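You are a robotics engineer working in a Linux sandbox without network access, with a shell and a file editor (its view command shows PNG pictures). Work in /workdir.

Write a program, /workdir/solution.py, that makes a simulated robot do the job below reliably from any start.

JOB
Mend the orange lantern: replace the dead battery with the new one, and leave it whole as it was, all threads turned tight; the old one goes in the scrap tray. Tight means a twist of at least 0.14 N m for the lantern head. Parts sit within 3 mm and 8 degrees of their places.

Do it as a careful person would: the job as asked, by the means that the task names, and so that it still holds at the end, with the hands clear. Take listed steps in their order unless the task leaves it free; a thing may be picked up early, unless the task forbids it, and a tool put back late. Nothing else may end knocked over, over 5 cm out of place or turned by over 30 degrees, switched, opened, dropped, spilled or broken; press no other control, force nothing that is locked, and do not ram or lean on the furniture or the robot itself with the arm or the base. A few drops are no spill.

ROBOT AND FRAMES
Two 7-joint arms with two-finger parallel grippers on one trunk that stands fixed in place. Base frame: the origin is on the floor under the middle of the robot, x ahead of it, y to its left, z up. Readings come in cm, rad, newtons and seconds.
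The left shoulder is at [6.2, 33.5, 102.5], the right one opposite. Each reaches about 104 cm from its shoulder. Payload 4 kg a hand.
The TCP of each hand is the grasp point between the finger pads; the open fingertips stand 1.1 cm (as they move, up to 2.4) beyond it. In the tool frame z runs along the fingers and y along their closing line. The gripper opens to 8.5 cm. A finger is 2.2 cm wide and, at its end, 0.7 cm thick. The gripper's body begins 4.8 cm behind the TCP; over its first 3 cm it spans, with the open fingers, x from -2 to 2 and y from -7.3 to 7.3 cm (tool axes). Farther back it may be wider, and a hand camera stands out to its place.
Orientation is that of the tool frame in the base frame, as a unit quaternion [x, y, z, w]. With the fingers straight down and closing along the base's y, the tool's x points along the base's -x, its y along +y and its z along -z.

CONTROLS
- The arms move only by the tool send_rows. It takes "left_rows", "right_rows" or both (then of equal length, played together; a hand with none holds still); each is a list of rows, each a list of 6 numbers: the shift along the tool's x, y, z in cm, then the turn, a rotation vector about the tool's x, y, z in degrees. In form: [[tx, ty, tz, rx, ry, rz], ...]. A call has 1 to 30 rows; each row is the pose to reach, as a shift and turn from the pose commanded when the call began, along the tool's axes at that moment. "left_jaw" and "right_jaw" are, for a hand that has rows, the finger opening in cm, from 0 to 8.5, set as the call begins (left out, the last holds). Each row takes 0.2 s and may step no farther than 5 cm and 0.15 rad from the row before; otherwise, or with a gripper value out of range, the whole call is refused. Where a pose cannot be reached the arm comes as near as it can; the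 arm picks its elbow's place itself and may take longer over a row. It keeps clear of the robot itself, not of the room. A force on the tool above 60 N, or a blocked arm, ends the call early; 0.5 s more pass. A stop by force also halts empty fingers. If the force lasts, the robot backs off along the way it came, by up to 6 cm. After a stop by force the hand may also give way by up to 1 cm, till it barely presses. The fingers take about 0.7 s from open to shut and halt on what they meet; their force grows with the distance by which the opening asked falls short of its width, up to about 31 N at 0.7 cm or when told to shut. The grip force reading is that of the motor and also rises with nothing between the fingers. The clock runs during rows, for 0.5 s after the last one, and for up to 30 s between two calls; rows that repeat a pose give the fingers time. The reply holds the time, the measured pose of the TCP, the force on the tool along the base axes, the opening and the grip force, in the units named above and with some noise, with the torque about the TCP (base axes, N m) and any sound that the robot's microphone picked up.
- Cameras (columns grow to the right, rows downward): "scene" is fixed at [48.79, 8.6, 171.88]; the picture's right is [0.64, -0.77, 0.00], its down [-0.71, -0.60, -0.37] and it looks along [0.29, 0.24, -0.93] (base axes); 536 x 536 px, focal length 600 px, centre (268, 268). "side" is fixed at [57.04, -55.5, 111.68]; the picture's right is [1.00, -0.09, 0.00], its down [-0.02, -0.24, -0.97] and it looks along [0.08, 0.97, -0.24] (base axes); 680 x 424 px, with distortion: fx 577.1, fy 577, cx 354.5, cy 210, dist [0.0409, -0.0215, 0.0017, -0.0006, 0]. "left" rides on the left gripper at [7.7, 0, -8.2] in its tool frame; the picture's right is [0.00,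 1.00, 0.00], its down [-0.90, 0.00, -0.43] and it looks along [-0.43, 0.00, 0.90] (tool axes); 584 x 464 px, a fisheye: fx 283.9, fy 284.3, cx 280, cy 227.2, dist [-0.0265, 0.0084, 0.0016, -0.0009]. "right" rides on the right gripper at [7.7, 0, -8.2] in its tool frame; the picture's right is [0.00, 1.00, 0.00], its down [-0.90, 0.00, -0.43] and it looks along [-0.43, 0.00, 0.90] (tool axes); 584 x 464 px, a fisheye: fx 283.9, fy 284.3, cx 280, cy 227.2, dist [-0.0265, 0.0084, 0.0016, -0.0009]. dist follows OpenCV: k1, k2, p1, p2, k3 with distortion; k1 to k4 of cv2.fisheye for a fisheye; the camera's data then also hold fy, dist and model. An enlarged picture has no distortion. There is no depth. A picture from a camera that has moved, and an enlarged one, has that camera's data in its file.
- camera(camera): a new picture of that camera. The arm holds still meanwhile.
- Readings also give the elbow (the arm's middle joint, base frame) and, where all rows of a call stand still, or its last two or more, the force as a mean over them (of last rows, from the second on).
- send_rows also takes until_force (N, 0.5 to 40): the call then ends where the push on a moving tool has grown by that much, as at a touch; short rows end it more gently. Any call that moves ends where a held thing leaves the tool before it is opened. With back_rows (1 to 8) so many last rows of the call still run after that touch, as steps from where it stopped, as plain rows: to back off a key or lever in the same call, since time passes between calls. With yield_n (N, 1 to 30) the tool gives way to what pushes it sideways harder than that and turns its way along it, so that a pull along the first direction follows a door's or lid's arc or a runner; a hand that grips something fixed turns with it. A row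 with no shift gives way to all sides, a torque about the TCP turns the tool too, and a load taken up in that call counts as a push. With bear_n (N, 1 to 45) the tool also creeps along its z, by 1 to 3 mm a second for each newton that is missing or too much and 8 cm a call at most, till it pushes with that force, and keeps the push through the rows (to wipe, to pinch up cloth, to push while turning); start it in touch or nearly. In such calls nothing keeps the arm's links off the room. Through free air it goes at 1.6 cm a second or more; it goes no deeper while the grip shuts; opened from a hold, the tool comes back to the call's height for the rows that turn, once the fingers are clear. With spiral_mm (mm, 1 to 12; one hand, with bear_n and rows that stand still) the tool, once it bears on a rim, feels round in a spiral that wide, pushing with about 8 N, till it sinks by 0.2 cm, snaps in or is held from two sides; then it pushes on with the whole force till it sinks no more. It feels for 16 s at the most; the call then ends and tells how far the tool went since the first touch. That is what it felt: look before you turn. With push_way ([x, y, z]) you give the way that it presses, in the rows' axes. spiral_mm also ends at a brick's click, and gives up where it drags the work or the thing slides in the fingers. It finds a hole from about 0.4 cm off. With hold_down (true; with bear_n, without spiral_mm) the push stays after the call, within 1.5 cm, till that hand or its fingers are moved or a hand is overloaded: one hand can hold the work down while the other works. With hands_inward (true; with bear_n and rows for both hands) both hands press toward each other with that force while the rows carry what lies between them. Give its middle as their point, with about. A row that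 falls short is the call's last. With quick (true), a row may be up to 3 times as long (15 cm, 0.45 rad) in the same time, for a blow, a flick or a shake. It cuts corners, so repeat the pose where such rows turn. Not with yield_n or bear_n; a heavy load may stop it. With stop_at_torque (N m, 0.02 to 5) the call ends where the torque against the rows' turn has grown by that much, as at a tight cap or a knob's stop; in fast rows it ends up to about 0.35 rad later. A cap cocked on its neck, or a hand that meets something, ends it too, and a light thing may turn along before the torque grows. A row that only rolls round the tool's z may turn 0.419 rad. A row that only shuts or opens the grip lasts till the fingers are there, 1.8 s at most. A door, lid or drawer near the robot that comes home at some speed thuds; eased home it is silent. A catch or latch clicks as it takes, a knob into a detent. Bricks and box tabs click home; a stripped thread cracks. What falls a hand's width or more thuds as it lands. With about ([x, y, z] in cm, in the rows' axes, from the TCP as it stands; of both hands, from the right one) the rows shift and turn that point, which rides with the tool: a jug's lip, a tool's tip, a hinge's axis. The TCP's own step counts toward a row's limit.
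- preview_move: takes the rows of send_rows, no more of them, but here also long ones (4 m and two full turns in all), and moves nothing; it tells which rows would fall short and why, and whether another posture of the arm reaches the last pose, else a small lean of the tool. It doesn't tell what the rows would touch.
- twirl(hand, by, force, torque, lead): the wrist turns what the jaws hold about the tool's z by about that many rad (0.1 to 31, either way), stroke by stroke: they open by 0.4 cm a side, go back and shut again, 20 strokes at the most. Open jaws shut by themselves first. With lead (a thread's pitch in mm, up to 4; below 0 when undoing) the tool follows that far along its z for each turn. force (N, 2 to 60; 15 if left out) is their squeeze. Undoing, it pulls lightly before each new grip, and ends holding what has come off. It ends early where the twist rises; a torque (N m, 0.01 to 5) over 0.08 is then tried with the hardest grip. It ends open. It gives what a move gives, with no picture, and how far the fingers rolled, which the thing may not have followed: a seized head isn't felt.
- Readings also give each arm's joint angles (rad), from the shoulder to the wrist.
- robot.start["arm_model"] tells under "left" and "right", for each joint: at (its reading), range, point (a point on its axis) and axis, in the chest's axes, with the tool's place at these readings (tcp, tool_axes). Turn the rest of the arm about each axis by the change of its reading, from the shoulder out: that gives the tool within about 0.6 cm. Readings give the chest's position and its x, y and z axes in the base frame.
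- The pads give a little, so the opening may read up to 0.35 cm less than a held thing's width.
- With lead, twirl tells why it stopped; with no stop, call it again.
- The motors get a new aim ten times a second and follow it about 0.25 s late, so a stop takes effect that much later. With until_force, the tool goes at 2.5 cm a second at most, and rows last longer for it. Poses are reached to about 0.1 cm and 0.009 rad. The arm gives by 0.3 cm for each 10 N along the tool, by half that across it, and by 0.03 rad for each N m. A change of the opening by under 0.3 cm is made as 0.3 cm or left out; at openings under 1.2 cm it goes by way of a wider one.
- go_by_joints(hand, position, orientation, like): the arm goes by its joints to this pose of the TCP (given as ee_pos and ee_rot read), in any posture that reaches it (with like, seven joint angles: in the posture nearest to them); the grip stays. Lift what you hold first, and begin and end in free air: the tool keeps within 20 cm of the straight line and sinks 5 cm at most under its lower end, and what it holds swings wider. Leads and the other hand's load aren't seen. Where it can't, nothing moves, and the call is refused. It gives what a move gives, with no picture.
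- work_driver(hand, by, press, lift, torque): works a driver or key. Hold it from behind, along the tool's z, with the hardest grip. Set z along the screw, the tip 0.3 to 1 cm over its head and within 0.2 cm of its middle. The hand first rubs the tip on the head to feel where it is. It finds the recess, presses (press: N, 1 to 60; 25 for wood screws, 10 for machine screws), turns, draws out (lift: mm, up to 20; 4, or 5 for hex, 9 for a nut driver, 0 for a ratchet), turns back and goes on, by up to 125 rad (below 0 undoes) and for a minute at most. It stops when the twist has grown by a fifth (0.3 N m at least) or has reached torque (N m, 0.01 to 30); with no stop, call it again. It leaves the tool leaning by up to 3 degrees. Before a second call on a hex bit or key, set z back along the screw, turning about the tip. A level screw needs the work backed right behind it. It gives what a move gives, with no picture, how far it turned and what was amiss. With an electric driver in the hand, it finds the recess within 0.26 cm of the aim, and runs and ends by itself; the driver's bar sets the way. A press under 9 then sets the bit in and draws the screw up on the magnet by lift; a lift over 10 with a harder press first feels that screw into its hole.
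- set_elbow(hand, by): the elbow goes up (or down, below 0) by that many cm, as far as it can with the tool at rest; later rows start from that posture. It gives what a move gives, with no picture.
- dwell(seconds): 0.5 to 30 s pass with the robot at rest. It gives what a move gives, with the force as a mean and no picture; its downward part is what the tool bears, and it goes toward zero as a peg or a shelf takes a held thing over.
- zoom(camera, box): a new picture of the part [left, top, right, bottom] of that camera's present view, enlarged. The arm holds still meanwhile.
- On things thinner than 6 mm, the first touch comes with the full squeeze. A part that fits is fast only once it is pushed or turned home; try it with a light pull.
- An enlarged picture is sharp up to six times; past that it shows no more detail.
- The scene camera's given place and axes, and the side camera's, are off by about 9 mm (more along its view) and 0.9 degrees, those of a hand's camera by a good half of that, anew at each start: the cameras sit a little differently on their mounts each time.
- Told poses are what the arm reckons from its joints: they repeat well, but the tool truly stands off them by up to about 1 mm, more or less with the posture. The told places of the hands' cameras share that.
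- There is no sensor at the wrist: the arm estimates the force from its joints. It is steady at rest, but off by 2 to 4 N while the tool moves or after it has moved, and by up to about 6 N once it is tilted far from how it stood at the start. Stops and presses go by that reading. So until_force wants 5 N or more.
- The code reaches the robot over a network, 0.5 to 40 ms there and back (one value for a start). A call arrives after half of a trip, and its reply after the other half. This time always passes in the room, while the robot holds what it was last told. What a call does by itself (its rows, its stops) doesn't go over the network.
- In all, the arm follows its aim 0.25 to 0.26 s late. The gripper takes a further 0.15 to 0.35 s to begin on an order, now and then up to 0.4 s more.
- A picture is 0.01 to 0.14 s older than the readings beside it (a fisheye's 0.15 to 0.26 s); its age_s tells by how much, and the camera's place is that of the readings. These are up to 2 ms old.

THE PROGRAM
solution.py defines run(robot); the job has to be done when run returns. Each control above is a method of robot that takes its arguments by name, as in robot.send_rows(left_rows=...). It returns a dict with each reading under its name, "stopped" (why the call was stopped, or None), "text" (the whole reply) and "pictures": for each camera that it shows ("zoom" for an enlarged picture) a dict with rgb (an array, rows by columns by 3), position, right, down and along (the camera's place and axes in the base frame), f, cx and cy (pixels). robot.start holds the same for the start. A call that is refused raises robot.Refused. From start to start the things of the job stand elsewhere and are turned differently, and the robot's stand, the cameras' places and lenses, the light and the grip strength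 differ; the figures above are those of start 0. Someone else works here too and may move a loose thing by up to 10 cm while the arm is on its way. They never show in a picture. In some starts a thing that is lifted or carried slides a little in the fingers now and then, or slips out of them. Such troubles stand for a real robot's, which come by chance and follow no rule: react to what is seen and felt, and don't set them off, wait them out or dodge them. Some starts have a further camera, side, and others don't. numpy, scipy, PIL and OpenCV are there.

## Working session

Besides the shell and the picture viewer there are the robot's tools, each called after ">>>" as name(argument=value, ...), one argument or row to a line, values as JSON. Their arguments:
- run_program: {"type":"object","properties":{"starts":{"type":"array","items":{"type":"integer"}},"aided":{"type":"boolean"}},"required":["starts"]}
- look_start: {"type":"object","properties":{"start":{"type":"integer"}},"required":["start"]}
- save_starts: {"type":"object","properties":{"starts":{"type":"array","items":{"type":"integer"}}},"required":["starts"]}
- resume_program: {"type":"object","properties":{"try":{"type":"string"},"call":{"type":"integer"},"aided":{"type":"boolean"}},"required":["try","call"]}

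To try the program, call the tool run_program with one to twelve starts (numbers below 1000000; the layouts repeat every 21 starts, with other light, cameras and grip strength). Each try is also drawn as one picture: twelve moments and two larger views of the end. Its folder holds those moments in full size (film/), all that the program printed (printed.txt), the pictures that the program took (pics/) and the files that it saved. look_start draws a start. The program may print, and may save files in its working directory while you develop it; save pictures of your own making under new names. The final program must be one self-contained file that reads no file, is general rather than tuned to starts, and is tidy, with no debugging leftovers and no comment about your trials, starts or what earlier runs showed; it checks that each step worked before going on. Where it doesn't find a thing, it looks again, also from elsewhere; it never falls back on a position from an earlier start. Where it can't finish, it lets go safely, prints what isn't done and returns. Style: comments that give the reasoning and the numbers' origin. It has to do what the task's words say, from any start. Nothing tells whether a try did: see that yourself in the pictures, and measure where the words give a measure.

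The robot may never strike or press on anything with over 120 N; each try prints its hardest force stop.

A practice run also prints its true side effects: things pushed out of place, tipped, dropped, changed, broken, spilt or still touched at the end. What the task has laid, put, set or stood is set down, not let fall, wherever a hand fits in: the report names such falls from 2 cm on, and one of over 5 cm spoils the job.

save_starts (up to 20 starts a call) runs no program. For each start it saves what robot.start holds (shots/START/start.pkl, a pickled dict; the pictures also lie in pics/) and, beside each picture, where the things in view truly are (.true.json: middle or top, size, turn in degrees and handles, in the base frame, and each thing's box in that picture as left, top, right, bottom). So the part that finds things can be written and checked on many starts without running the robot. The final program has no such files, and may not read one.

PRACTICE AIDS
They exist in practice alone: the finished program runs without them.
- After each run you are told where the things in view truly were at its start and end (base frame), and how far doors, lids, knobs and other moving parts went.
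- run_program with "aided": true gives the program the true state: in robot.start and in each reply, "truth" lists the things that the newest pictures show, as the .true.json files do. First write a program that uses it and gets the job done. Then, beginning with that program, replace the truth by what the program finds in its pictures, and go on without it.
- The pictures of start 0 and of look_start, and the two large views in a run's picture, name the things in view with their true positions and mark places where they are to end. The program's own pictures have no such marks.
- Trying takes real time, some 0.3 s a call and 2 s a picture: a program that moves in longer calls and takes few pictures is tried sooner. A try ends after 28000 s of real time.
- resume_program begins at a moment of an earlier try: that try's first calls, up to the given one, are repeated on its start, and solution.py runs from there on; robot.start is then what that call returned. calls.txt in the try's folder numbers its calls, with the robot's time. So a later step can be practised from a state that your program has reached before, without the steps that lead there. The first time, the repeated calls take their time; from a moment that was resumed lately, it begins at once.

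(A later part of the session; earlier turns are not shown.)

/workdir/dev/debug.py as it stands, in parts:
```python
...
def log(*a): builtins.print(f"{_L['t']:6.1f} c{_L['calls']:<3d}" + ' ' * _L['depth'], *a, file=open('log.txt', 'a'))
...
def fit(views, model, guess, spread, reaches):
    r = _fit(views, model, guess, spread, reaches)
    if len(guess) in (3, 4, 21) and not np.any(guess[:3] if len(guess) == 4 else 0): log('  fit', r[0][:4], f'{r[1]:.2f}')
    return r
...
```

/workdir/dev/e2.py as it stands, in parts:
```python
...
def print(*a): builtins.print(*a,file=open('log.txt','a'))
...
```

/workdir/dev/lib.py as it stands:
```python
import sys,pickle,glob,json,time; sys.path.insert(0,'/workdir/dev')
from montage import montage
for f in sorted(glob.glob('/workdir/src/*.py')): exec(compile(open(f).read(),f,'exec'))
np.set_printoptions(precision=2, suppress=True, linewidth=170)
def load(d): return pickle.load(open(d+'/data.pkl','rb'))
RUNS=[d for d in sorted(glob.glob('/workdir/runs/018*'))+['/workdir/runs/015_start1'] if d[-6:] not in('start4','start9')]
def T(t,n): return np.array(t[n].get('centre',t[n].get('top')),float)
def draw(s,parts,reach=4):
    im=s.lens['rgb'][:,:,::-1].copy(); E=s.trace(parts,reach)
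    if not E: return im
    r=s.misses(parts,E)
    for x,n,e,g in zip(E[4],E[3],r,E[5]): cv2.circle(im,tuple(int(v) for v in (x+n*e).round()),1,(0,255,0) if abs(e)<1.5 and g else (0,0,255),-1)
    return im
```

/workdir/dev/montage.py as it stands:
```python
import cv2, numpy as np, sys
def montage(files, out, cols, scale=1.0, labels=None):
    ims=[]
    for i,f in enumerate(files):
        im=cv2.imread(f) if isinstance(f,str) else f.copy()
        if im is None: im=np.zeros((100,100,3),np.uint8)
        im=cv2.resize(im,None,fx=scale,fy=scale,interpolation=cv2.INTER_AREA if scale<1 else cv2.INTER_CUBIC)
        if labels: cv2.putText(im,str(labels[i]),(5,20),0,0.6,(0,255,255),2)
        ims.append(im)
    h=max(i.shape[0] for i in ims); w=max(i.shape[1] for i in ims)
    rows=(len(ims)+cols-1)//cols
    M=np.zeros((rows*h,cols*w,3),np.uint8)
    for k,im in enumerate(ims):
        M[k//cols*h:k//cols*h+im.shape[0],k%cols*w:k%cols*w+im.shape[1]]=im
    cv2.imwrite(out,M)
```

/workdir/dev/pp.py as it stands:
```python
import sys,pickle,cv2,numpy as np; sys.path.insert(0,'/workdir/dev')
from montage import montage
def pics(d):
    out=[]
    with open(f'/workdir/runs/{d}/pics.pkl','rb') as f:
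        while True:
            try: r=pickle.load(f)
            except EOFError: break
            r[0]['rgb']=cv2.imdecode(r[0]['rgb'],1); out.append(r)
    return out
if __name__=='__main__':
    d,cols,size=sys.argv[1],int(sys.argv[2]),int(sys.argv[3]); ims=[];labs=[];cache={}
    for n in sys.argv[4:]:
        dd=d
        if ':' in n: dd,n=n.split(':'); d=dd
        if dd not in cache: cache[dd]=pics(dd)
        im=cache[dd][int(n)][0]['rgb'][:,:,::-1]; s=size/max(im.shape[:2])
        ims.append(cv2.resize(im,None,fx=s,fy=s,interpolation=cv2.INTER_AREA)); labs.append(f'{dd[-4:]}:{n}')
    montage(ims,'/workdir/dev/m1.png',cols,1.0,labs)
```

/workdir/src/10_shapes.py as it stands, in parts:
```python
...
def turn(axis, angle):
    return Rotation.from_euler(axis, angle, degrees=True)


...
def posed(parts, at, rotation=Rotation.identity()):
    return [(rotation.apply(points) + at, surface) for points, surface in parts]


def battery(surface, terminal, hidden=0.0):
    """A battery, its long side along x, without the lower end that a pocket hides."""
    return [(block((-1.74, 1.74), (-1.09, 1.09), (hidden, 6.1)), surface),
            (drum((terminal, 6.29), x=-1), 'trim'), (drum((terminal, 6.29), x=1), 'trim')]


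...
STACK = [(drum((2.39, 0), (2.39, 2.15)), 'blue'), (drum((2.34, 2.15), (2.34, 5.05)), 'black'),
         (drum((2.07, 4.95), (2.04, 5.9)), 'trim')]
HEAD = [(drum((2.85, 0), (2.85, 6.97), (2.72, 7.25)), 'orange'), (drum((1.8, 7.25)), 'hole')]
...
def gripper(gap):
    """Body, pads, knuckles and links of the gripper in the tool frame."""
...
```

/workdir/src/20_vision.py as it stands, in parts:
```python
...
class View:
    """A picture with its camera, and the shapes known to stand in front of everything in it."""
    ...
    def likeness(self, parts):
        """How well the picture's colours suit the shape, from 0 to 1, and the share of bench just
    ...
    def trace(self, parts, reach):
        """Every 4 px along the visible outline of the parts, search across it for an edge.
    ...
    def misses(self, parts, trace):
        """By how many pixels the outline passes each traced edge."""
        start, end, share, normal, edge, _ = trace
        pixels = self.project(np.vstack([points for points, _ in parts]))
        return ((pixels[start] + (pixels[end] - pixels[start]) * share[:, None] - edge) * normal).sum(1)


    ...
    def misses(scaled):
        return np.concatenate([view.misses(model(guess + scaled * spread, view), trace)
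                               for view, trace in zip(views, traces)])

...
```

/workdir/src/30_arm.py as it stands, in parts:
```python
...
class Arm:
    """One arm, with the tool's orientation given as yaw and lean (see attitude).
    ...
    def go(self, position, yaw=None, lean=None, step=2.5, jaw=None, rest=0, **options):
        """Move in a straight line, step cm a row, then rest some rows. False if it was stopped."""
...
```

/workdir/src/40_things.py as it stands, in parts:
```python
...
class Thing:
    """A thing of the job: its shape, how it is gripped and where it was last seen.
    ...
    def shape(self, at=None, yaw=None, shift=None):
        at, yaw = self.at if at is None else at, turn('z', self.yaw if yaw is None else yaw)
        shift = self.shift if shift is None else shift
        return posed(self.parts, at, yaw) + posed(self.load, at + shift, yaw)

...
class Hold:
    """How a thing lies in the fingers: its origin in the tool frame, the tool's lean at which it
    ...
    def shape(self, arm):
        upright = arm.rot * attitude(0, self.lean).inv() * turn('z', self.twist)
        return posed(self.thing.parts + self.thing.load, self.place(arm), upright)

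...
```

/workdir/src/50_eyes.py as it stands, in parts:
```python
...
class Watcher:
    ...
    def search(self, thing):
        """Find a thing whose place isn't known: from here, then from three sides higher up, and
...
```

View /workdir/dev/m1.png

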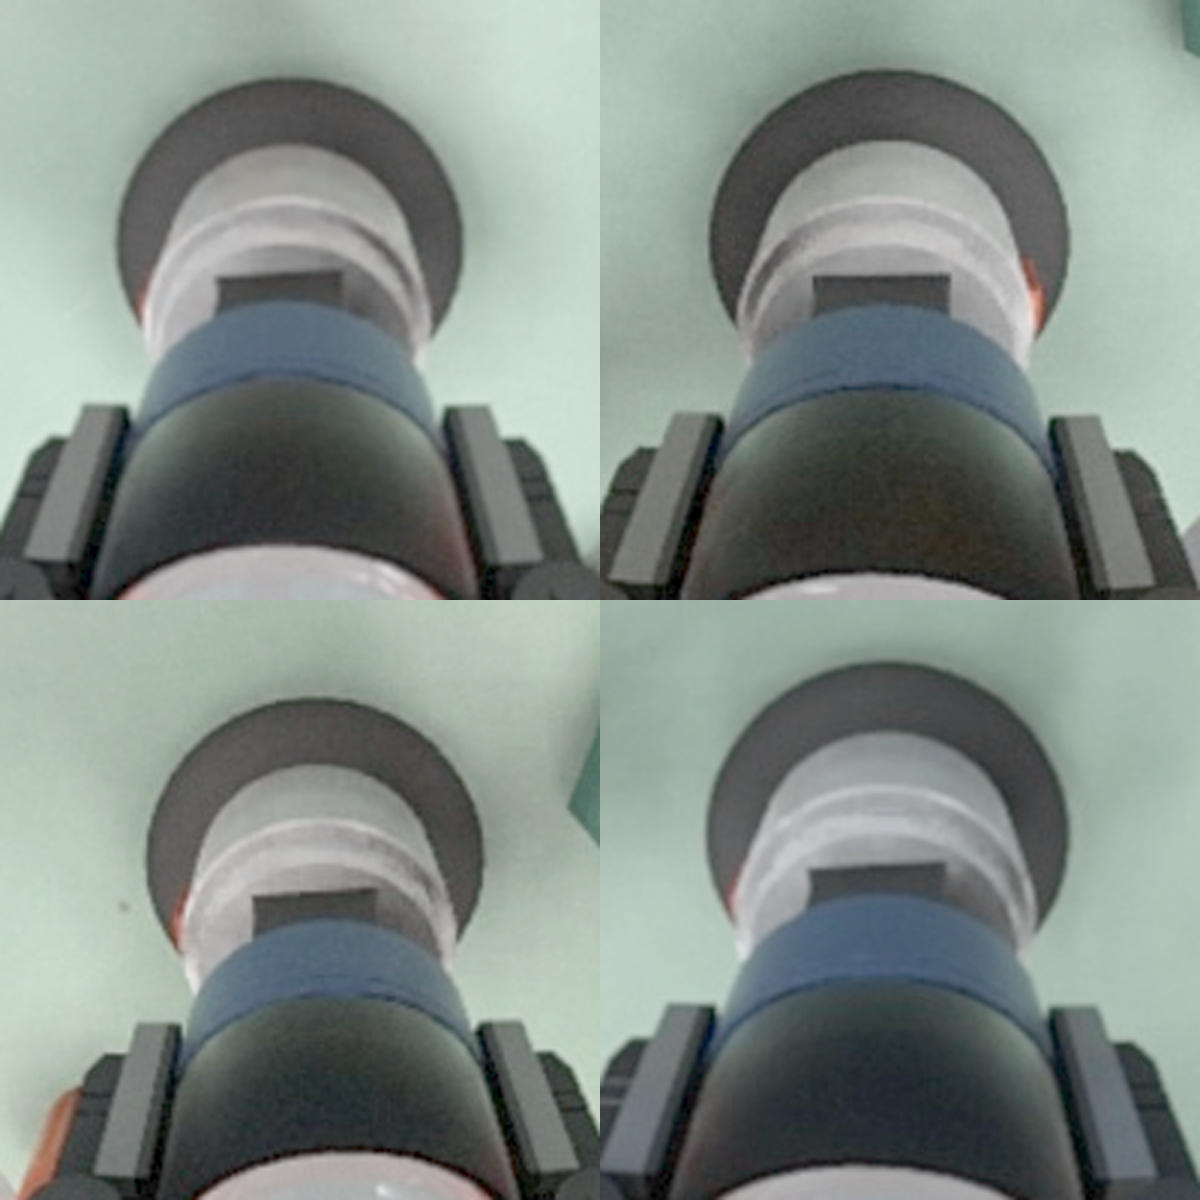

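```bash
cd /workdir; sed -n 68,86p runs/020_start1001/calls.txt | cut -c1-250; python - <<'E'
import sys; sys.path.insert(0,'dev')
from pp import pics
P=pics('020_start1001')
for n in range(16,len(P)): print(n,P[n][1][0],P[n][1][1].as_euler('zyx',degrees=True).round(1),P[n][1][2])
E
ls runs/020_start1001/pics | head -50
```

```text
68 123.1 s send_rows
69 126.6 s send_rows
70 127.7 s send_rows
71 129.5 s send_rows
72 131.0 s send_rows
73 131.0 s camera
74 131.1 s camera
75 133.8 s send_rows
76 135.3 s send_rows
77 135.3 s zoom
78 136.9 s send_rows
79 137.9 s send_rows
80 139.0 s send_rows
81 140.1 s send_rows
82 140.1 s camera
83 140.2 s camera
84 143.7 s send_rows
85 146.1 s send_rows
86 148.2 s send_rows
16 [65.03 31.71 90.53] [ -55.     0.2 -179.6] 6.64
17 [65.1  31.62 84.7 ] [-5.500e+01  1.000e-01 -1.797e+02] 4.79
18 [65.1  31.62 84.7 ] [-5.500e+01  1.000e-01 -1.797e+02] 4.79
19 [57.2  40.05 83.57] [-1.250e+02 -1.000e-01  1.794e+02] 4.73
20 [57.05 40.07 85.75] [-125.     0.5  179.2] 4.68
21 [57.05 40.07 85.75] [-125.     0.5  179.2] 4.68
000_left.json
000_left.png
000_right.json
000_right.png
000_scene.json
000_scene.png
000_side.json
000_side.png
004_left.json
004_left.png
006_zoom.json
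006_zoom.png
009_zoom.json
009_zoom.png
010_left.json
010_left.png
014_zoom.json
014_zoom.png
018_zoom.json
018_zoom.png
019_left.json
019_left.png
020_left.json
020_left.png
022_zoom.json
022_zoom.png
038_zoom.json
038_zoom.png
048_zoom.json
048_zoom.png
058_zoom.json
058_zoom.png
066_zoom.json
066_zoom.png
069_left.json
069_left.png
070_scene.json
070_scene.png
073_zoom.json
073_zoom.png
082_zoom.json
082_zoom.png
090_left.json
090_left.png
091_scene.json
091_scene.png
094_zoom.json
094_zoom.png
100_left.json
100_left.png
```

```bash
cd /workdir; cat src/10_shapes.py src/20_vision.py src/30_arm.py > solution.py; cat >> solution.py <<'E'
def run(robot):
    import pickle
    def show(r):
        for t in r.get('truth') or []:
            if any(k in t['name'] for k in ('battery','cap','body','reflector')): print('   ',t['name'],t.get('centre',t.get('top')),t.get('yaw'))
    st=dict(robot.start); st['arm_model']=pickle.load(open('/workdir/shots/0/start.pkl','rb'))['arm_model'] if 'arm_model' not in st else st['arm_model']
    class R: start=st; send_rows=robot.send_rows
    arm=Arm(R,'left'); print(arm.pos,arm.yaw,arm.gap)
    show(robot.camera(camera='left')); show(robot.camera(camera='side'))
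    p0=arm.pos; y0=arm.yaw
    for k in (1,2,4,8):
        arm.go(p0+(np.array([57,40,p0[2]])-p0)*k/8,y0+70*k/8,0,1.5)
        print(k,arm.pos,arm.yaw,arm.gap,arm.force)
        show(robot.camera(camera='left'))
E
grep -n "arm_model" -r dev/*.py | head -3
```

```text
(no output)
```

>>> resume_program(
  try="020_start1001",
  call=72,
  aided=true,
)

```text
start 1001: the program ran to its end; ended at 136 s after 10 calls; force stops 0; side effects: hl reflector is still touched; picture: runs/021_start1001/film.png
truly, at the start (base frame, cm): lantern body middle [64.8, 31.7, 76.9], turned -123.0 degrees; new battery middle [57.8, 21.6, 77.1], turned 26.0 degrees; reflector cup middle [64.8, 31.7, 83.3], turned -123.0 degrees; thick lens middle [64.8, 31.7, 85.0], turned -123.0 degrees; lantern head middle [64.8, 31.7, 82.5], turned -123.0 degrees; scrap tray inside top [81.2, 21.0, 74.4], turned -90.0 degrees; duster middle [63.8, 8.0, 75.6], its own corners [[55.3, 17.1, 74.6], [53.4, -1.1, 74.5], [74.4, -1.0, 74.5], [74.6, 17.1, 74.5]], 54% lying open; rag dish middle [64.0, 8.0, 75.1], turned -90.0 degrees
truly, at the end (base frame, cm): lantern body middle [61.9, 38.1, 77.4], turned -128.0 degrees; new battery middle [57.8, 21.6, 77.1], turned 26.0 degrees; contact cap middle [57.9, 38.8, 76.5], turned -125.0 degrees; light puck middle [55.0, 38.2, 75.4], turned -30.0 degrees; reflector cup middle [56.0, 40.0, 82.2], turned -41.0 degrees; thick lens middle [55.7, 40.5, 83.9], turned -41.0 degrees; lantern head middle [70.1, 41.9, 77.6], turned -82.0 degrees; dead battery middle [60.5, 38.3, 77.1], turned -125.0 degrees; scrap tray inside top [81.2, 21.0, 74.4], turned -90.0 degrees; scrap tray middle [81.2, 21.0, 75.5], turned -90.0 degrees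; duster middle [63.8, 8.0, 75.6], its own corners [[55.3, 17.1, 74.6], [53.4, -1.1, 74.5], [74.4, -1.0, 74.5], [74.6, 17.1, 74.5]], 54% lying open; rag dish middle [64.0, 8.0, 75.1], turned -90.0 degrees
[65.12 31.61 84.7 ] 235.02638505283676 4.79
    lantern body [65.1, 31.7, 76.9] -121.0
    new battery [57.8, 21.6, 77.1] 26.0
    contact cap [65.2, 31.6, 82.3] -121.0
    reflector cup [65.1, 31.6, 84.7] -121.0
    dead battery [65.1, 31.7, 78.3] -122.0
    lantern body [65.1, 31.7, 76.9] -121.0
    new battery [57.8, 21.6, 77.1] 26.0
    contact cap [65.2, 31.6, 81.4] -121.0
    reflector cup [65.1, 31.6, 83.8] -121.0
    dead battery [65.1, 31.7, 78.3] -122.0
1 [64.43 32.52 85.02] 243.5994250367209 4.68 [ 4.3 -1.6  2.2]
    lantern body [65.0, 32.0, 77.2] -118.0
    new battery [57.8, 21.6, 77.1] 26.0
    contact cap [64.6, 32.3, 81.2] -114.0
    reflector cup [64.4, 32.4, 83.6] -113.0
    dead battery [64.9, 32.1, 78.6] -118.0
2 [63.54 33.55 85.61] 252.43169525639877 4.68 [ 9.6 -2.9 13.6]
    lantern body [64.8, 32.9, 77.6] -109.0
    new battery [57.8, 21.6, 77.1] 26.0
    contact cap [63.9, 33.3, 81.6] -106.0
    reflector cup [63.6, 33.4, 84.2] -104.0
    dead battery [64.5, 33.0, 79.0] -109.0
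4 [61.28 36.16 85.86] 270.1576739006735 4.65 [ 7.4  0.7 26.9]
    lantern body [64.1, 34.7, 78.5] -93.0
    new battery [57.8, 21.6, 77.1] 26.0
    contact cap [62.1, 35.5, 82.0] -90.0
    reflector cup [61.3, 36.0, 85.1] -81.0
    dead battery [63.5, 35.0, 79.8] -93.0
8 [56.   40.   82.78] 304.96203274733483 4.59 [ 0.1  0.8 -0.8]
    lantern body [61.9, 38.1, 77.4] -128.0
    new battery [57.8, 21.6, 77.1] 26.0
    contact cap [57.9, 38.8, 76.5] -125.0
    reflector cup [56.0, 40.0, 82.2] -41.0
    dead battery [60.5, 38.3, 77.1] -125.0
```

```bash
cd /workdir; for d in runs/020_start* runs/019*; do echo "== $d"; grep -E " hold |search|!!|STOP|heard|lower -> (0\.[2-9]|[1-9])|take -> False|foot_follows|match.*q=0\.[0-4]" $d/log.txt | cut -c1-120 | awk '{$1=$1};1' | tr '\n' '|' | cut -c1-1500; echo; done
```

```text
== runs/020_start1000
0.0 c0 match new batt 3 q=0.00 None yaw 0.0 pic -1|7.2 c2 search lantern|108.3 c55 foot_follows -> False|116.1 c61 hold [ 0.09 -0. 4.81] 0 0 pic 15|141.5 c80 hold [0.02 0. 2.64] 0.00 180.00 pic 19|167.9 c99 hold [-1.53 -0. 7.43] 15 180 pic 22|176.5 c106 match new batt 1 q=0.48 [58.35 22.24 74.04] yaw -50.1 pic 23|176.5 c106 match new batt 18 q=0.48 [58.35 22.24 74.04] yaw -50.1 pic 23|190.9 c119 hold [ 0.01 -0. 7.36] 0.00 180 pic 26|218.0 c139 hold [-0.02 0. 2.69] 0.00 180.00 pic 29|254.0 c165 hold [-0.07 -0. 4.75] 0.00 87.53 pic 32|

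== runs/020_start1001
0.0 c0 match new batt 3 q=0.35 [58.64 21.21 74. ] yaw 1.9 pic -1|7.2 c2 search lantern|23.8 c16 match new batt 3 q=0.37 [57.28 21.25 73.98] yaw 27.5 pic 7|104.9 c53 foot_follows -> False|112.7 c59 hold [-0.08 -0. 4.75] 0 0 pic 15|135.3 c76 STOP stopped in row 5 (left hand): the force on the tool passed its limit at 72 N (the readings are from|135.3 c77 hold [-0. 0.01 3.65] -0.52 0.00 pic 19|136.9 c78 STOP stopped in row 4 (left hand): the force on the tool passed its limit at 76 N (the readings are from|137.9 c79 lower -> 5.77|139.0 c80 lower -> 5.77|146.1 c85 !! set_down Lost cap with|146.1 c85 !! park Lost cap with|148.2 c86 EXTRA ['heard: thud, thud, thud', 'stops so far: 2, the hardest at 76 N']|

== runs/020_start1002
6.7 c2 search lantern|23.5 c16 match scrap tr 9 q=0.47 [92.21 25.64 74.03] yaw -90.7 pic 7|107.5 c52 foot_follows -> False|115.9 c58 hold [ 0.25 -0. 4.07] -1.16 0 pic 15|117.2 c59 STOP stopped in row 3 (left hand): the force on the tool passed its limit at 68 N (the readings are from|118.4 c60 lower -> 5.49|119.4 c61 lower -> 5.49|125.6 c67 hold [ 0.25 -0. 4.07] -1.16 0 pic 18|126.5 c68 STOP stopped in row 2 (left hand): the force on the tool passed its limit at 76 N (the readings are from|127.6 c69 lower -> 5.43|128.8 c70 lower -> 5.44|134.9 c76 hold [ 0.25 -0. 4.07] -1.16 0 pic 21|136.1 c77 STOP stopped in row 2 (left hand): the force on the tool passed its limit at 71 N (the readings are from|137.3 c78 lower -> 5.35|138.5 c79 lower -> 5.36|140.2 c80 !! park GiveUp the head couldn't be set down|

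== runs/020_start1003
7.3 c2 search lantern|25.5 c16 match new batt 6 q=0.42 [71.52 33.78 74.11] yaw 35.4 pic 7|104.3 c51 foot_follows -> False|114.2 c57 hold [0.09 0.02 4.82] -0.35 0 pic 15|138.1 c76 hold [0.01 0. 2.65] 0.00 0.00 pic 19|166.2 c96 hold [-1.48 0. 7.34] 15 0 pic 22|174.6 c103 match new batt 1 q=0.00 [71.52 33.78 74.11] yaw 35.4 pic 23|174.6 c103 match new batt 18 q=0.49 [71.29 34.07 74.11] yaw 53.4 pic 23|186.8 c114 hold [-0. -0. 7.31] 0.00 180 pic 26|214.5 c134 hold [0. 0. 2.67] 0.00 0.00 pic 29|247.6 c157 hold [-0.18 0.03 4.7 ] -0.26 3.85 pic 32|

== runs/020_start1004
7.0 c2 search lantern|105.7 c52 foot_follows -> False|113.9 c58 hold [ 0.04 -0.07 4.37] -3.27 0 pic 15|115.1 c59 STOP stopped in row 3 (left hand): the force on the tool passed its limit at 74 N (the readings are from|116.2 c60 lower -> 4.87|117.5 c61 lower -> 4.92|125.4 c67 hold [-0.04 -0.05 3.71] -1.14 0 pic 18|126.6 c68 STOP stopped in row 2 (left hand): the force on the tool passed its limit at 79 N (the readings are from|126.6 c68 !! set_down Lost head|126.6 c68 !! park Lost head|

== runs/020_start1005
7.0 c2 search lantern|108.5 c56 foot_follows -> False|116.6 c62 hold [-0.1 -0. 4.72] 0 0 pic 15|143.5 c84 hold [ 0.01 -0. 2.65] 0.00 360.00 pic 19|168.6 c103 hold [-1.52 0. 7.28] 15 360 pic 22|188.9 c121 hold [-0.02 -0. 7.19] 0.00 180 pic 26|225.9 c149 hold [0.02 0.05 2.29] 2.04 360.00 pic 29|231.1 c152 lower -> 0.38|249.4 c154 lower -> 0.30|267.7 c156 lower -> 0.21|271.1 c161 hold [-0.06 0.06 2.28] 4.05 360.00 pic 31|275.2 c164 lower -> 1.94|294.1 c166 lower -> 0.28|312.3 c168 lower -> 0.21|315.7 c173 hold [-0.19 0.05 2.28] 4.87 360.00 pic 33|323.6 c178 lower -> 0.25|365.3 c196 match lantern 1 q=0.40 [60.15 34.04 73.99] yaw 232.1 [ 0. 0.03 -0.75] pic 35|365.3 c196 match lantern 7 q=0.45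 [60.15 34.04 73.99] yaw 232.1 [-0.03 0.01 -1.22] pic 35|365.3 c197 hold [ 0. -0. 4.71] 0.00 97.45 pic 36|371.4 c201 lower -> 5.35|383.4 c202 STOP stopped in row 3 (left hand): it sank and bears again, or is held from two sides; the commanded pose|384.6 c203 lower -> 0.32|

== runs/020_start1006
6.8 c2 search lantern|105.6 c52 foot_follows -> False|113.7 c58 hold [ 0.01 -0. 4.8 ] 0 0 pic 15|135.1 c75 hold [0.16 0.04 2.27] 1.78 0.00 pic 19|137.9 c77 lower -> 0.32|164.3 c95 hold [-1.47 0. 7.44] 15 0 pic 22|171.9 c102 match new batt 1 q=0.00 [58.33 31.32 73.98] yaw -63.0 pic 23|171.9 c102 match new batt 18 q=0.00 [58.33 31.32 73.98] yaw -63.0 pic 23|171.9 c102 search new batt|191.1 c118 hold [-0.19 0.05 7.22] 0.30 180 pic 28|222.7 c137 hold [ 0. -0. 2.59] 0.00 0.00 pic 31|263.0 c163 hold [-0.19 -0.01 4.72] -0.23 189.67 pic 34|

== runs/020_start1008
7.0 c2 search lantern|104.2 c51 foot_follows -> False|112.1 c57 hold [0.13 0.05 4.86] -0.37 0 pic 15|137.5 c78 hold [ 0.01 -0. 2.64] 0.00 0.00 pic 19|162.4 c96 hold [-1.51 0. 7.34] 15 0 pic 22|190.7 c119 hold [0.05 0. 7.3 ] 0.00 0 pic 26|223.3 c143 hold [ 0.02 -0. 2.56] 0.00 0.00 pic 29|255.5 c166 hold [-0.06 -0. 4.8 ] 0.00 85.74 pic 32|

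== runs/020_start1009
7.1 c2 search lantern|23.6 c16 match scrap tr 9 q=0.44 [82.79 20.69 74.08] yaw -90.4 pic 7|106.1 c54 foot_follows -> False|113.8 c60 hold [ 0.01 -0. 4.8 ] 0 0 pic 15|138.0 c79 hold [0.01 0. 2.66] 0.00 360.00 pic 19|157.1 c93 match scrap tr 1 q=0.36 [82.22 20.91 74.08] yaw -90.4 pic 21|160.0 c96 hold [-1.54 0. 7.41] 15 360 pic 22|187.6 c118 hold [0.01 0. 7.27] 0.00 180 pic 26|197.8 c126 lower -> 4.43|202.1 c127 STOP stopped in row 3 (left hand): it sank and bears again, or is held from two sides; the commanded pose|223.5 c146 hold [-0.03 -0. 2.64] 0.00 350.00 pic 29|258.6 c171 hold [-0.13 -0. 4.73] -0.02 164.47 pic 32|269.3 c176 lower -> 0.28|

== runs/020_start1017
7.5 c2 search lantern|24.1 c16 match scrap tr 9 q=0.45 [ 68.73 -45.92 73.85] yaw 44.2 pic 7|110.9 c56 foot_follows -> False|118.7 c62 hold [-0.05 -0. 4.75] 0 0 pic 15|144.6 c82 hold [0.03 0. 2.61] 0.00 -180.00 pic 19|168.8 c99 hold [-1.52 -0. 7.37] 15 -180 pic 22|176.7 c106 match new batt 1 q=0.46 [ 75.99 -37.33 73.85] yaw -41.4 pic 23|176.7 c106 match new batt 18 q=0.46 [ 75.99 -37.33 73.85] yaw -41.4 pic 23|191.5 c119 hold [-0.01 0. 7.28] 0.00 -180 pic 26|223.3 c141 hold [-0.06 -0. 2.6 ] 0.00 -180.00 pic 29|252.2 c162 hold [0.01 0. 4.75] 0.00 83.28 pic 32|392.5 c259 !! tighten GiveUp the head doesn't come tight|

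== runs/020_start1019
7.4 c2 search lantern|104.0 c52 foot_follows -> False|111.6 c58 hold [-0.11 0.01 4.65] -0.09 0 pic 15|135.3 c76 hold [-0. 0. 2.58] 0.00 0.00 pic 19|169.9 c99 hold [-2.4 0. 7.15] 23 180 pic 22|178.4 c106 match new batt 1 q=0.45 [62. 27.1 73.93] yaw -53.1 pic 23|178.4 c106 match new batt 18 q=0.45 [62. 27.1 73.93] yaw -53.1 pic 23|194.1 c120 hold [ 0.01 -0. 7.27] 0.00 180 pic 26|236.8 c149 hold [-0.02 -0. 2.61] 0.00 0.00 pic 29|268.4 c172 take -> False|269.9 c174 match head 1 q=0.00 [67.82 37.53 73.93] yaw -49.0 pic 31|269.9 c174 match head 7 q=0.00 [67.82 37.53 73.93] yaw -49.0 pic 31|269.9 c174 search head|293.2 c192 hold [0.05 0. 4.68] 0.00 173.20 pic 35|

== runs/020_start1020
0.0 c0 match new batt 3 q=0.41 [64.74 -9.76 74. ] yaw -28.0 pic -1|7.5 c2 search lantern|110.0 c54 foot_follows -> False|121.5 c61 hold [ 0.06 -0.01 4.72] -0.16 0 pic 15|146.6 c79 hold [-0. -0. 2.65] 0.00 -180.00 pic 19|170.2 c96 hold [-1.5 0. 7.33] 15 -180 pic 22|197.8 c119 hold [-0.02 0. 7.32] 0.00 -180 pic 26|207.2 c126 lower -> 4.30|246.6 c142 hold [-0.01 0. 2.64] 0.00 -180.00 pic 29|277.1 c162 hold [ 0.03 -0. 4.75] 0.00 81.12 pic 32|

== runs/019_start100
6.9 c2 search lantern|6.9 c3 match lantern 1 q=0.38 [63.03 34.78 74. ] yaw 0.0 [-0. -0. 0.08] err[-0.63 -0.28] tyaw -108.0 pic 0|104.2 c53 foot_follows -> False|112.1 c59 hold [0.13 0. 4.76] -0.18 0 pic 15|138.8 c81 hold [-0. -0. 2.62] 0.00 0.00 pic 19|164.6 c100 hold [-1.59 -0.03 7.31] 15.17 0 pic 22|172.9 c107 match new batt 1 q=0.46 [71.14 34.13 74.06] yaw 53.2 err[ 0.06 -0.03] tyaw 54.0 pic 23|172.9 c107 match new batt 18 q=0.46 [71.14 34.13 74.06] yaw 53.2 err[ 0.06 -0.03] tyaw 54.0 pic 23|185.2 c118 hold [-0.33 -0.01 7.35] 2.65 180 pic 26|190.1 c121 lower -> 4.41|201.8 c122 STOP stopped in row 3 (left hand): it sank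 and bears again, or is held from two sides; the commanded pose|217.8 c136 hold [-0.12 0.04 2.64] 0.22 0.00 pic 29|247.8 c159 hold [-0.08 -0. 4.75] 0.00 44.81 pic 32|

== runs/019_start109
7.3 c2 search lantern|104.3 c51 foot_follows -> False|112.3 c57 hold [-0.01 0. 4.75] 0 0 pic 15|142.6 c80 hold [-0.01 0. 2.64] 0.00 0.00 pic 19|168.2 c98 hold [-1.51 -0. 7.35] 15 0 pic 22|190.9 c119 hold [ 0.01 -0. 7.24] 0.00 -180 pic 26|224.7 c141 hold [0. 0. 2.62] 0.00 0.00 pic 29|255.2 c164 hold [-0.03 0. 4.76] 0.00 0.67 pic 32|

== runs/019_start111
0.0 c0 match new batt 3 q=0.00 None yaw 0.0 pic -1|7.0 c2 search lantern|23.7 c16 match scrap tr 9 q=0.44 [87.27 25.82 74.03] yaw 90.0 err[-1.07 0.18] tyaw -90.0 pic 7|104.1 c52 foot_follows -> False|112.0 c58 hold [ 0.09 -0.02 4.75] -0.15 0 pic 15|137.9 c79 hold [ 0.01 -0. 2.65] 0.00 0.00 pic 19|163.7 c97 hold [-2.33 -0.03 7.21] 22.19 0 pic 22|191.7 c120 hold [-2.56 -0. 7.13] 26 180 pic 27|211.2 c137 hold [ 0.04 -0. 7.29] 0.00 180 pic 30|245.9 c163 hold [0.01 0. 2.57] 0.00 0.00 pic 33|284.5 c188 hold [ 0.03 -0. 4.7 ] 0.00 175.93 pic 36|
```

```bash
cd /workdir; python dev/pp.py 020_start1005 4 340 19 28 29 31 33 35 020_start1006:19 23 24 020_start1019:30 31 32; sed -n '/fit_in \.$/,$p' runs/020_start1005/log.txt | cut -c1-140 | head -60
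```

```text
 223.1 c146 fit_in .
 223.1 c146  find lantern .
 225.9 c148   match lantern 1 q=0.94 [60.43 34.09 73.99] yaw 238.5 [0.04 0.03 0.07]  pic 28
 225.9 c149     fit [ 0.1   0.05 -0.35 -2.04] 0.85
 225.9 c149  hold [0.02 0.05 2.29] 2.04 360.00 pic 29
 231.1 c152  lower -> 0.38
 248.3 c153    EXTRA ['the left tool went since the first touch: [-0.16, 0.14, -0.06]']
 249.4 c154  lower -> 0.30
 266.5 c155    EXTRA ['the left tool went since the first touch: [0.1, -0.05, -0.07]']
 267.7 c156  lower -> 0.21
 267.7 c156  lift
 269.4 c158  find lantern .
 271.1 c160   match lantern 1 q=0.93 [60.39 34.05 73.99] yaw 236.8 [0.   0.03 0.03]  pic 30
 271.1 c161     fit [-0.06  0.01 -0.01 -2.01] 0.91
 271.1 c161  hold [-0.06  0.06  2.28] 4.05 360.00 pic 31
 275.2 c164  lower -> 1.94
 293.1 c165    EXTRA ['the left tool went since the first touch: [-0.12, 0.1, -0.29]']
 294.1 c166  lower -> 0.28
 311.2 c167    EXTRA ['the left tool went since the first touch: [0.17, 0.09, -0.06]']
 312.3 c168  lower -> 0.21
 312.3 c168  lift
 313.9 c170  find lantern .
 315.7 c172   match lantern 1 q=0.93 [60.16 34.16 73.99] yaw 232.1 [ 0.01 -0.    0.03]  pic 32
 315.7 c173     fit [-0.11 -0.   -0.   -0.82] 0.89
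 315.7 c173  hold [-0.19  0.05  2.28] 4.87 360.00 pic 33
 323.6 c178  lower -> 0.25
 340.7 c179    EXTRA ['the left tool went since the first touch: [-0.12, -0.03, -0.06]']
 340.7 c179 let_go cap with
 343.7 c181 pick head
 343.7 c181  find head . 7.50
 343.7 c181   free_yaw -> -160.77
 346.6 c184   match head 1 q=0.96 [56.04 23.6  73.99] yaw -63.2   pic 34
 346.6 c184  free_yaw -> -160.64
 346.6 c184  take head [56.04 23.6  73.99] -160.64 0.00 -63.18
 357.9 c192  take -> True gap 5.59 [ 0.   -0.    4.71]
 357.9 c192  lift
 360.9 c194 fit_in . 0.60
 360.9 c194  find lantern .
 365.3 c196   match lantern 1 q=0.40 [60.15 34.04 73.99] yaw 232.1 [ 0.    0.03 -0.75]  pic 35
 365.3 c196   match lantern 7 q=0.45 [60.15 34.04 73.99] yaw 232.1 [-0.03  0.01 -1.22]  pic 35
 365.3 c196   switch 229.2 
 365.3 c197     fit [-0.13  0.07 -0.01  0.23] 0.81
 365.3 c197  hold [ 0.   -0.    4.71] 0.00 97.45 pic 36
 371.4 c201  lower -> 5.35
 383.4 c202    STOP stopped in row 3 (left hand): it sank and bears again, or is held from two sides; the commanded pose is now the measured
 383.4 c202    EXTRA ['the left tool went since the first touch: [0.13, 0.38, -5.11]']
 384.6 c203  lower -> 0.32
 401.5 c204    EXTRA ['the left tool went since the first touch: [-0.09, -0.27, -0.35]']
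 401.5 c204 screw_on
 401.5 c204  stroke -270.00 10
 411.2 c207   unload F[2.2, -1.7, 8.6] T[0.14, 0.21, 0.04] z83.98
 411.2 c207  regrip -38.91
 417.1 c210   match lantern 1 q=0.86 [60.17 34.15 73.99] yaw 229.2 [ 0.02 -0.01  0.31]  pic 37
 417.1 c210   switch 233.2 
 419.7 c212  stroke -270.00 10
 429.4 c215   unload F[-3.7, -2.0, 10.2] T[0.21, -0.09, -0.11] z83.76
 429.4 c215  regrip -38.80
 435.6 c218   match lantern 1 q=0.86 [60.26 34.2  73.99] yaw 233.2 [ 0.   -0.01  0.32]  pic 38
 435.6 c218   switch 232.4 
 438.2 c220  stroke -270.00 10
```

View /workdir/dev/m1.png

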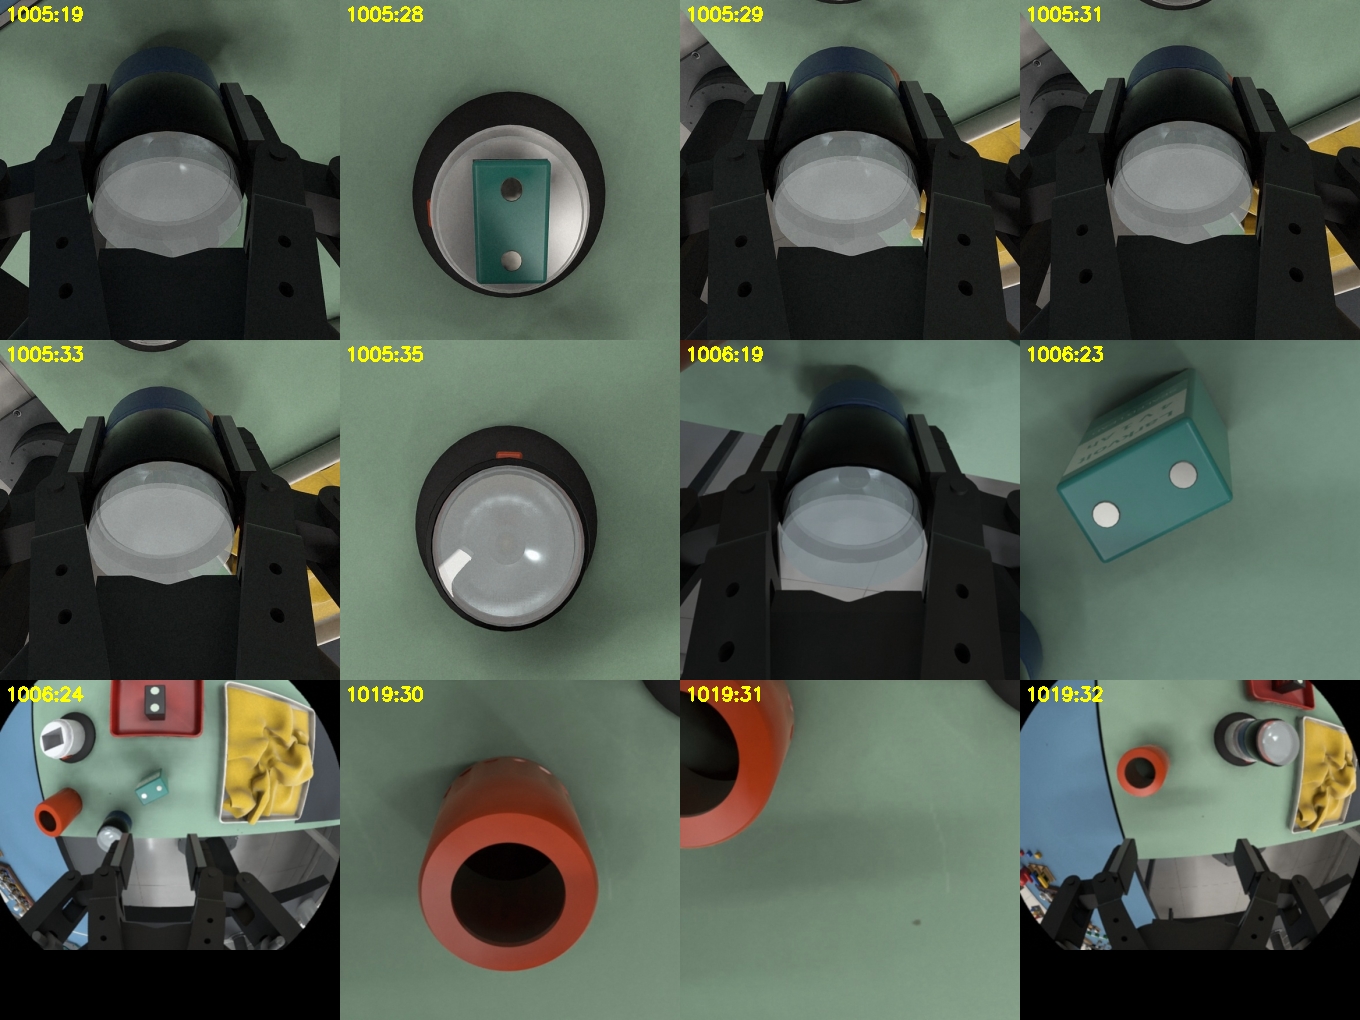

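```bash
cd /workdir; python dev/pp.py 020_start1017 5 270 1 2 4 5 8 9 16 33 36 37; grep -h -m3 "switch" runs/020_start10*/log.txt | awk '{print $2,$4}' | tr '\n' ' '; python - <<'E'
import json,glob
for s in range(20):
    t=json.load(open(glob.glob(f'/workdir/shots/{s}/pics/*scene.true.json')[0]))
    t=t if isinstance(t,list) else t.get('things',t)
    for x in t:
        if x['name']=='lantern body':
            import math
            c=x.get('centre'); sh=(6,33) if s not in(4,9,12) else (6,-33)
            out=math.degrees(math.atan2(c[1]-sh[1],c[0]-sh[0]))
            print(s,c,x['yaw'],'switch rel. to outward',round((x['yaw']-90-out+180)%360-180))
E
```

```text
c15 -60.2 c18 -59.7 c32 -60.1 c15 237.0 c18 -124.3 c30 -125.5 c15 -54.8 c18 -53.5 c29 -53.9 c15 252.1 c18 -109.3 c28 -109.2 c18 -106.1 c29 -107.4 c37 -106.8 c15 237.3 c196 229.2 c210 233.2 c15 276.1 c18 -86.5 c29 -85.1 c15 271.5 c18 -90.5 c28 -88.8 c15 204.4 c183 215.0 c191 214.0 c19 -98.0 c29 -97.2 c37 -94.9 c16 286.1 c16 -77.3 c19 -75.3 0 [68.7, 36.7, 76.9] -90.0 switch rel. to outward 177
1 [64.9, 28.5, 76.9] -155.0 switch rel. to outward 119
2 [65.1, 32.5, 76.9] -155.0 switch rel. to outward 115
3 [68.8, 33.3, 76.9] -158.0 switch rel. to outward 112
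4 [66.8, -22.3, 76.9] -136.0 switch rel. to outward 124
5 [62.1, 30.5, 76.9] -71.0 switch rel. to outward -158
6 [72.2, 30.5, 76.9] -117.0 switch rel. to outward 155
7 [62.0, 33.9, 76.9] -118.0 switch rel. to outward 151
8 [64.4, 38.1, 76.9] -104.0 switch rel. to outward 161
9 [69.3, -24.6, 76.9] 176.0 switch rel. to outward 78
10 [63.8, 34.0, 76.9] -41.0 switch rel. to outward -132
11 [74.7, 28.4, 76.9] -97.0 switch rel. to outward 177
12 [74.5, -16.5, 76.9] -76.0 switch rel. to outward -180
13 [61.4, 31.8, 76.9] -59.0 switch rel. to outward -148
14 [64.8, 31.7, 76.9] -123.0 switch rel. to outward 148
15 [74.6, 43.4, 76.9] -53.0 switch rel. to outward -152
16 [62.4, 34.5, 76.9] -108.0 switch rel. to outward 160
17 [68.7, 36.3, 76.9] -104.0 switch rel. to outward 163
18 [59.9, 34.2, 76.9] -124.0 switch rel. to outward 145
19 [67.2, 45.4, 76.9] -85.0 switch rel. to outward 174
```

View /workdir/dev/m1.png

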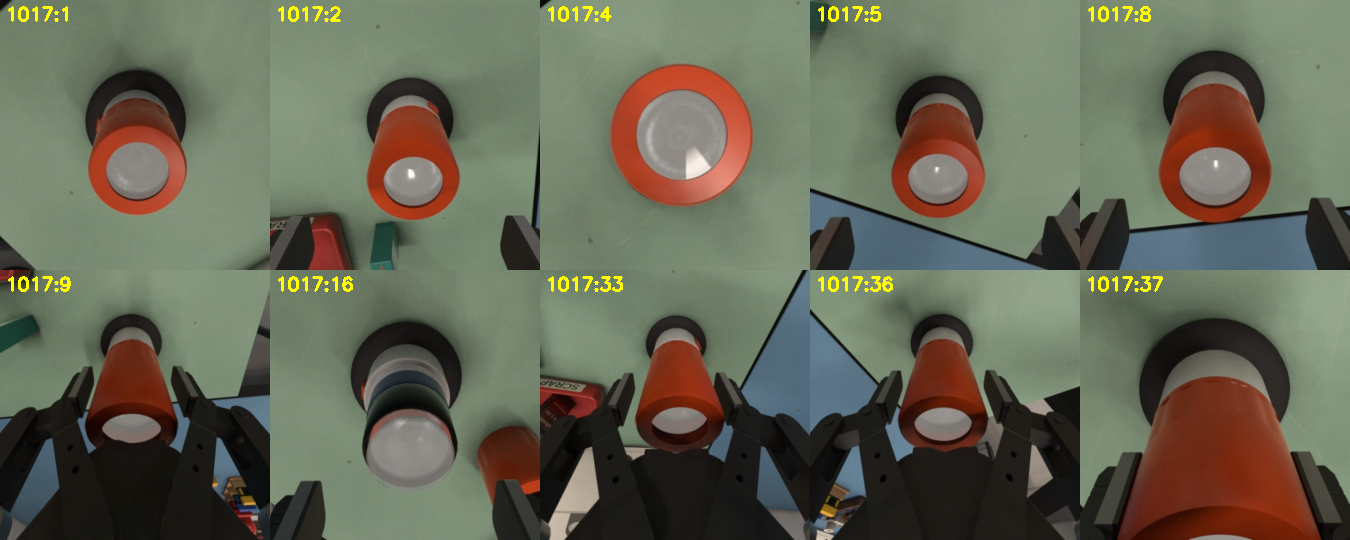

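```bash
cd /workdir; cat > dev/t8.py <<'E'
from lib import *
from pp import pics
import re
class A: pass
def holds(pattern='/workdir/runs/02[0]_*'):
    out=[]
    for d in sorted(glob.glob(pattern))+sorted(glob.glob('/workdir/runs/019*')):
        P=None; last=None
        for l in open(d+'/log.txt'):
            m=re.search(r' take (head|cap|dead|new).*\] (\S+)(?: (\S+) (\S+))?',l)
            if m: name=m[1]; lean=float(m[3] or 0)
            m=re.search(r'take -> True gap (\S+) \[(.*)\]',l)
            if m: off=np.array(m[2].split(),float)
            m=re.search(r' hold .* pic (\d+)',l)
            if m:
                P=P or pics(d.split('/')[-1]); out.append((d[-4:],int(m[1]),name,off,lean,P[int(m[1])]))
    return out
def mk(rec):
    d,n,name,off,lean,(p,(pos,rot,gap),mount,gain,truth)=rec
    a=A(); a.pos,a.rot,a.gap=pos,rot,gap
    return View(p,gain,mount,posed(gripper(gap),pos,rot)),a
if __name__=='__main__':
    H=holds(); pickle.dump(H,open('/workdir/dev/holds.pkl','wb'))
    ims=[]
    for rec in H:
        if rec[2]=='cap' and (rec[0],rec[1]) in (('1005',29),('1006',19),('1000',29)):
            v,a=mk(rec); th=Thing('s',STACK); h=Hold(th,rec[3],0,0)
            v.lens=dict(v.lens,rgb=np.clip((v.lens['rgb']/255.)**0.55*255,0,255).astype(np.uint8))
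            im=draw(v,h.shape(a)); print(im.shape); s=im.shape[0]
            ims.append(cv2.resize(im[int(.08*s):int(.8*s),int(.2*s):int(.8*s)],None,fx=450/(.6*s),fy=450/(.6*s)))
    montage(ims,'/workdir/dev/m1.png',3)
E
cd dev; python t8.py; grep -A12 "search new" ../runs/020_start1006/log.txt | head -8 | cut -c1-120; grep -A8 "search head" ../runs/020_start1019/log.txt | cut -c1-120
```

```text
(584, 584, 3)
(584, 584, 3)
(584, 584, 3)
 171.9 c102   search new batt
 171.9 c103    match new batt 3 q=0.68 [59.85 32.36 73.98] yaw -63.4   pic 24
 173.6 c105   match new batt 1 q=0.50 [59.83 32.35 73.98] yaw -63.9   pic 25
 173.6 c105   match new batt 18 q=0.50 [59.83 32.35 73.98] yaw -63.9   pic 25
 173.6 c105 pick new batt
 173.6 c105  find new batt . 4.00
 173.6 c105   free_yaw -> -243.93
 176.5 c107   match new batt 1 q=0.82 [59.81 32.34 73.98] yaw -63.8   pic 26
 269.9 c174   search head
 269.9 c175    match head 1 q=0.95 [72.36 42.05 73.93] yaw -49.0   pic 32
 269.9 c175   free_yaw -> -222.24
 272.0 c177   match head 1 q=0.98 [72.34 42.07 73.93] yaw -49.0   pic 33
 272.0 c177  free_yaw -> -222.23
 272.0 c177  take head [72.34 42.07 73.93] -222.23 0.00 -49.03
 283.9 c186  take -> True gap 5.67 [0.05 0.   4.68]
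 283.9 c186  lift
 286.9 c188 fit_in . 0.60
```

View /workdir/dev/m1.png

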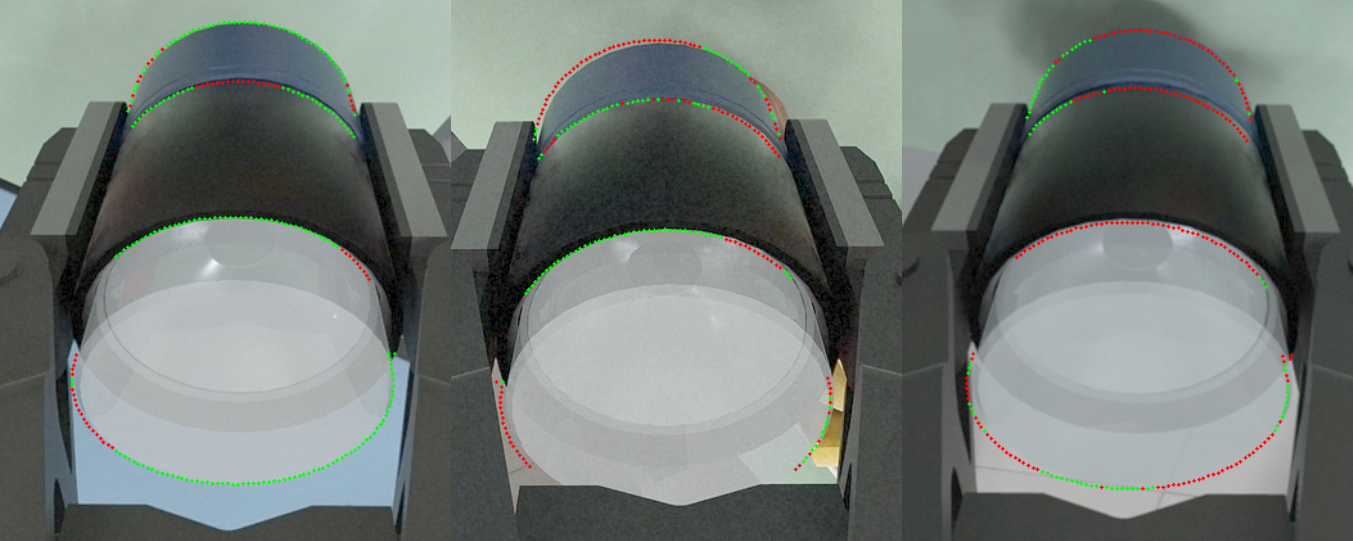

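```bash
cd /workdir; cat > dev/t9.py <<'E'
from t8 import *
H=pickle.load(open('/workdir/dev/holds.pkl','rb'))
TH={'cap':Thing('s',STACK),'head':Thing('h',HEAD),'dead':Thing('d',battery('dark',.43)),'new':Thing('n',battery('teal',.29))}
res={}
for rec in H:
    if rec[0] in('1002','1004') or (rec[0]=='1001' and rec[1]>15): continue
    v,a=mk(rec); hold=Hold(TH[rec[2]],rec[3],rec[4],0); pads=np.array([0,0,1.5])
    def slid(values): return Hold(hold.thing, pads+turn('y',values[3]).apply(hold.offset-pads)+values[:3], hold.lean-values[3], 0)
    val,sup=fit([v],lambda x,_:slid(x).shape(a),[0,0,0,0],[.4,.05,.4,4],(20,10,5,3))
    tr=v.trace(slid(val).shape(a),3); px=v.lens['f']/13
    d=np.abs(v.misses(hold.shape(a),tr)-v.misses(slid(val).shape(a),tr))/px
    res.setdefault(rec[2],[]).append((rec[0],*val,sup,v.likeness(slid(val).shape(a))[0],d.mean(),d.max()))
for k,r in res.items():
    A_=np.array([x[1:] for x in r]); print(k,len(r),'\n mean',A_.mean(0),'\n min',A_.min(0),'\n max',A_.max(0), np.sort(A_[:,6])[-5:].round(3).tolist())
E
cd dev; python t9.py
```

```text
head 25 
 mean [-0.03  0.   -0.01  0.18  0.77  0.97  0.08  0.15] 
 min [-0.22 -0.06 -0.09 -0.28  0.62  0.95  0.01  0.03] 
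 max [0.12 0.07 0.13 0.52 0.89 0.99 0.16 0.28] [0.126, 0.134, 0.134, 0.151, 0.165]
cap 26 
 mean [ 0.    0.03 -0.08 -0.63  0.76  0.96  0.08  0.18] 
 min [-0.14 -0.04 -0.35 -4.74  0.52  0.93  0.02  0.05] 
 max [0.19 0.1  0.08 1.83 0.92 0.98 0.17 0.46] [0.122, 0.123, 0.136, 0.169, 0.175]
dead 12 
 mean [ 0.01  0.01 -0.03 -0.23  0.63  0.95  0.05  0.09] 
 min [-0.12 -0.05 -0.1  -0.81  0.53  0.82  0.01  0.03] 
 max [0.12 0.07 0.05 1.36 0.71 0.98 0.1  0.16] [0.054, 0.055, 0.063, 0.089, 0.097]
new 13 
 mean [-0.02  0.02 -0.02 -0.35  0.74  0.85  0.04  0.08] 
 min [-0.19 -0.05 -0.07 -0.73  0.58  0.72  0.02  0.04] 
 max [0.05 0.07 0.05 0.43 0.87 0.97 0.12 0.21] [0.046, 0.049, 0.05, 0.051, 0.118]
```

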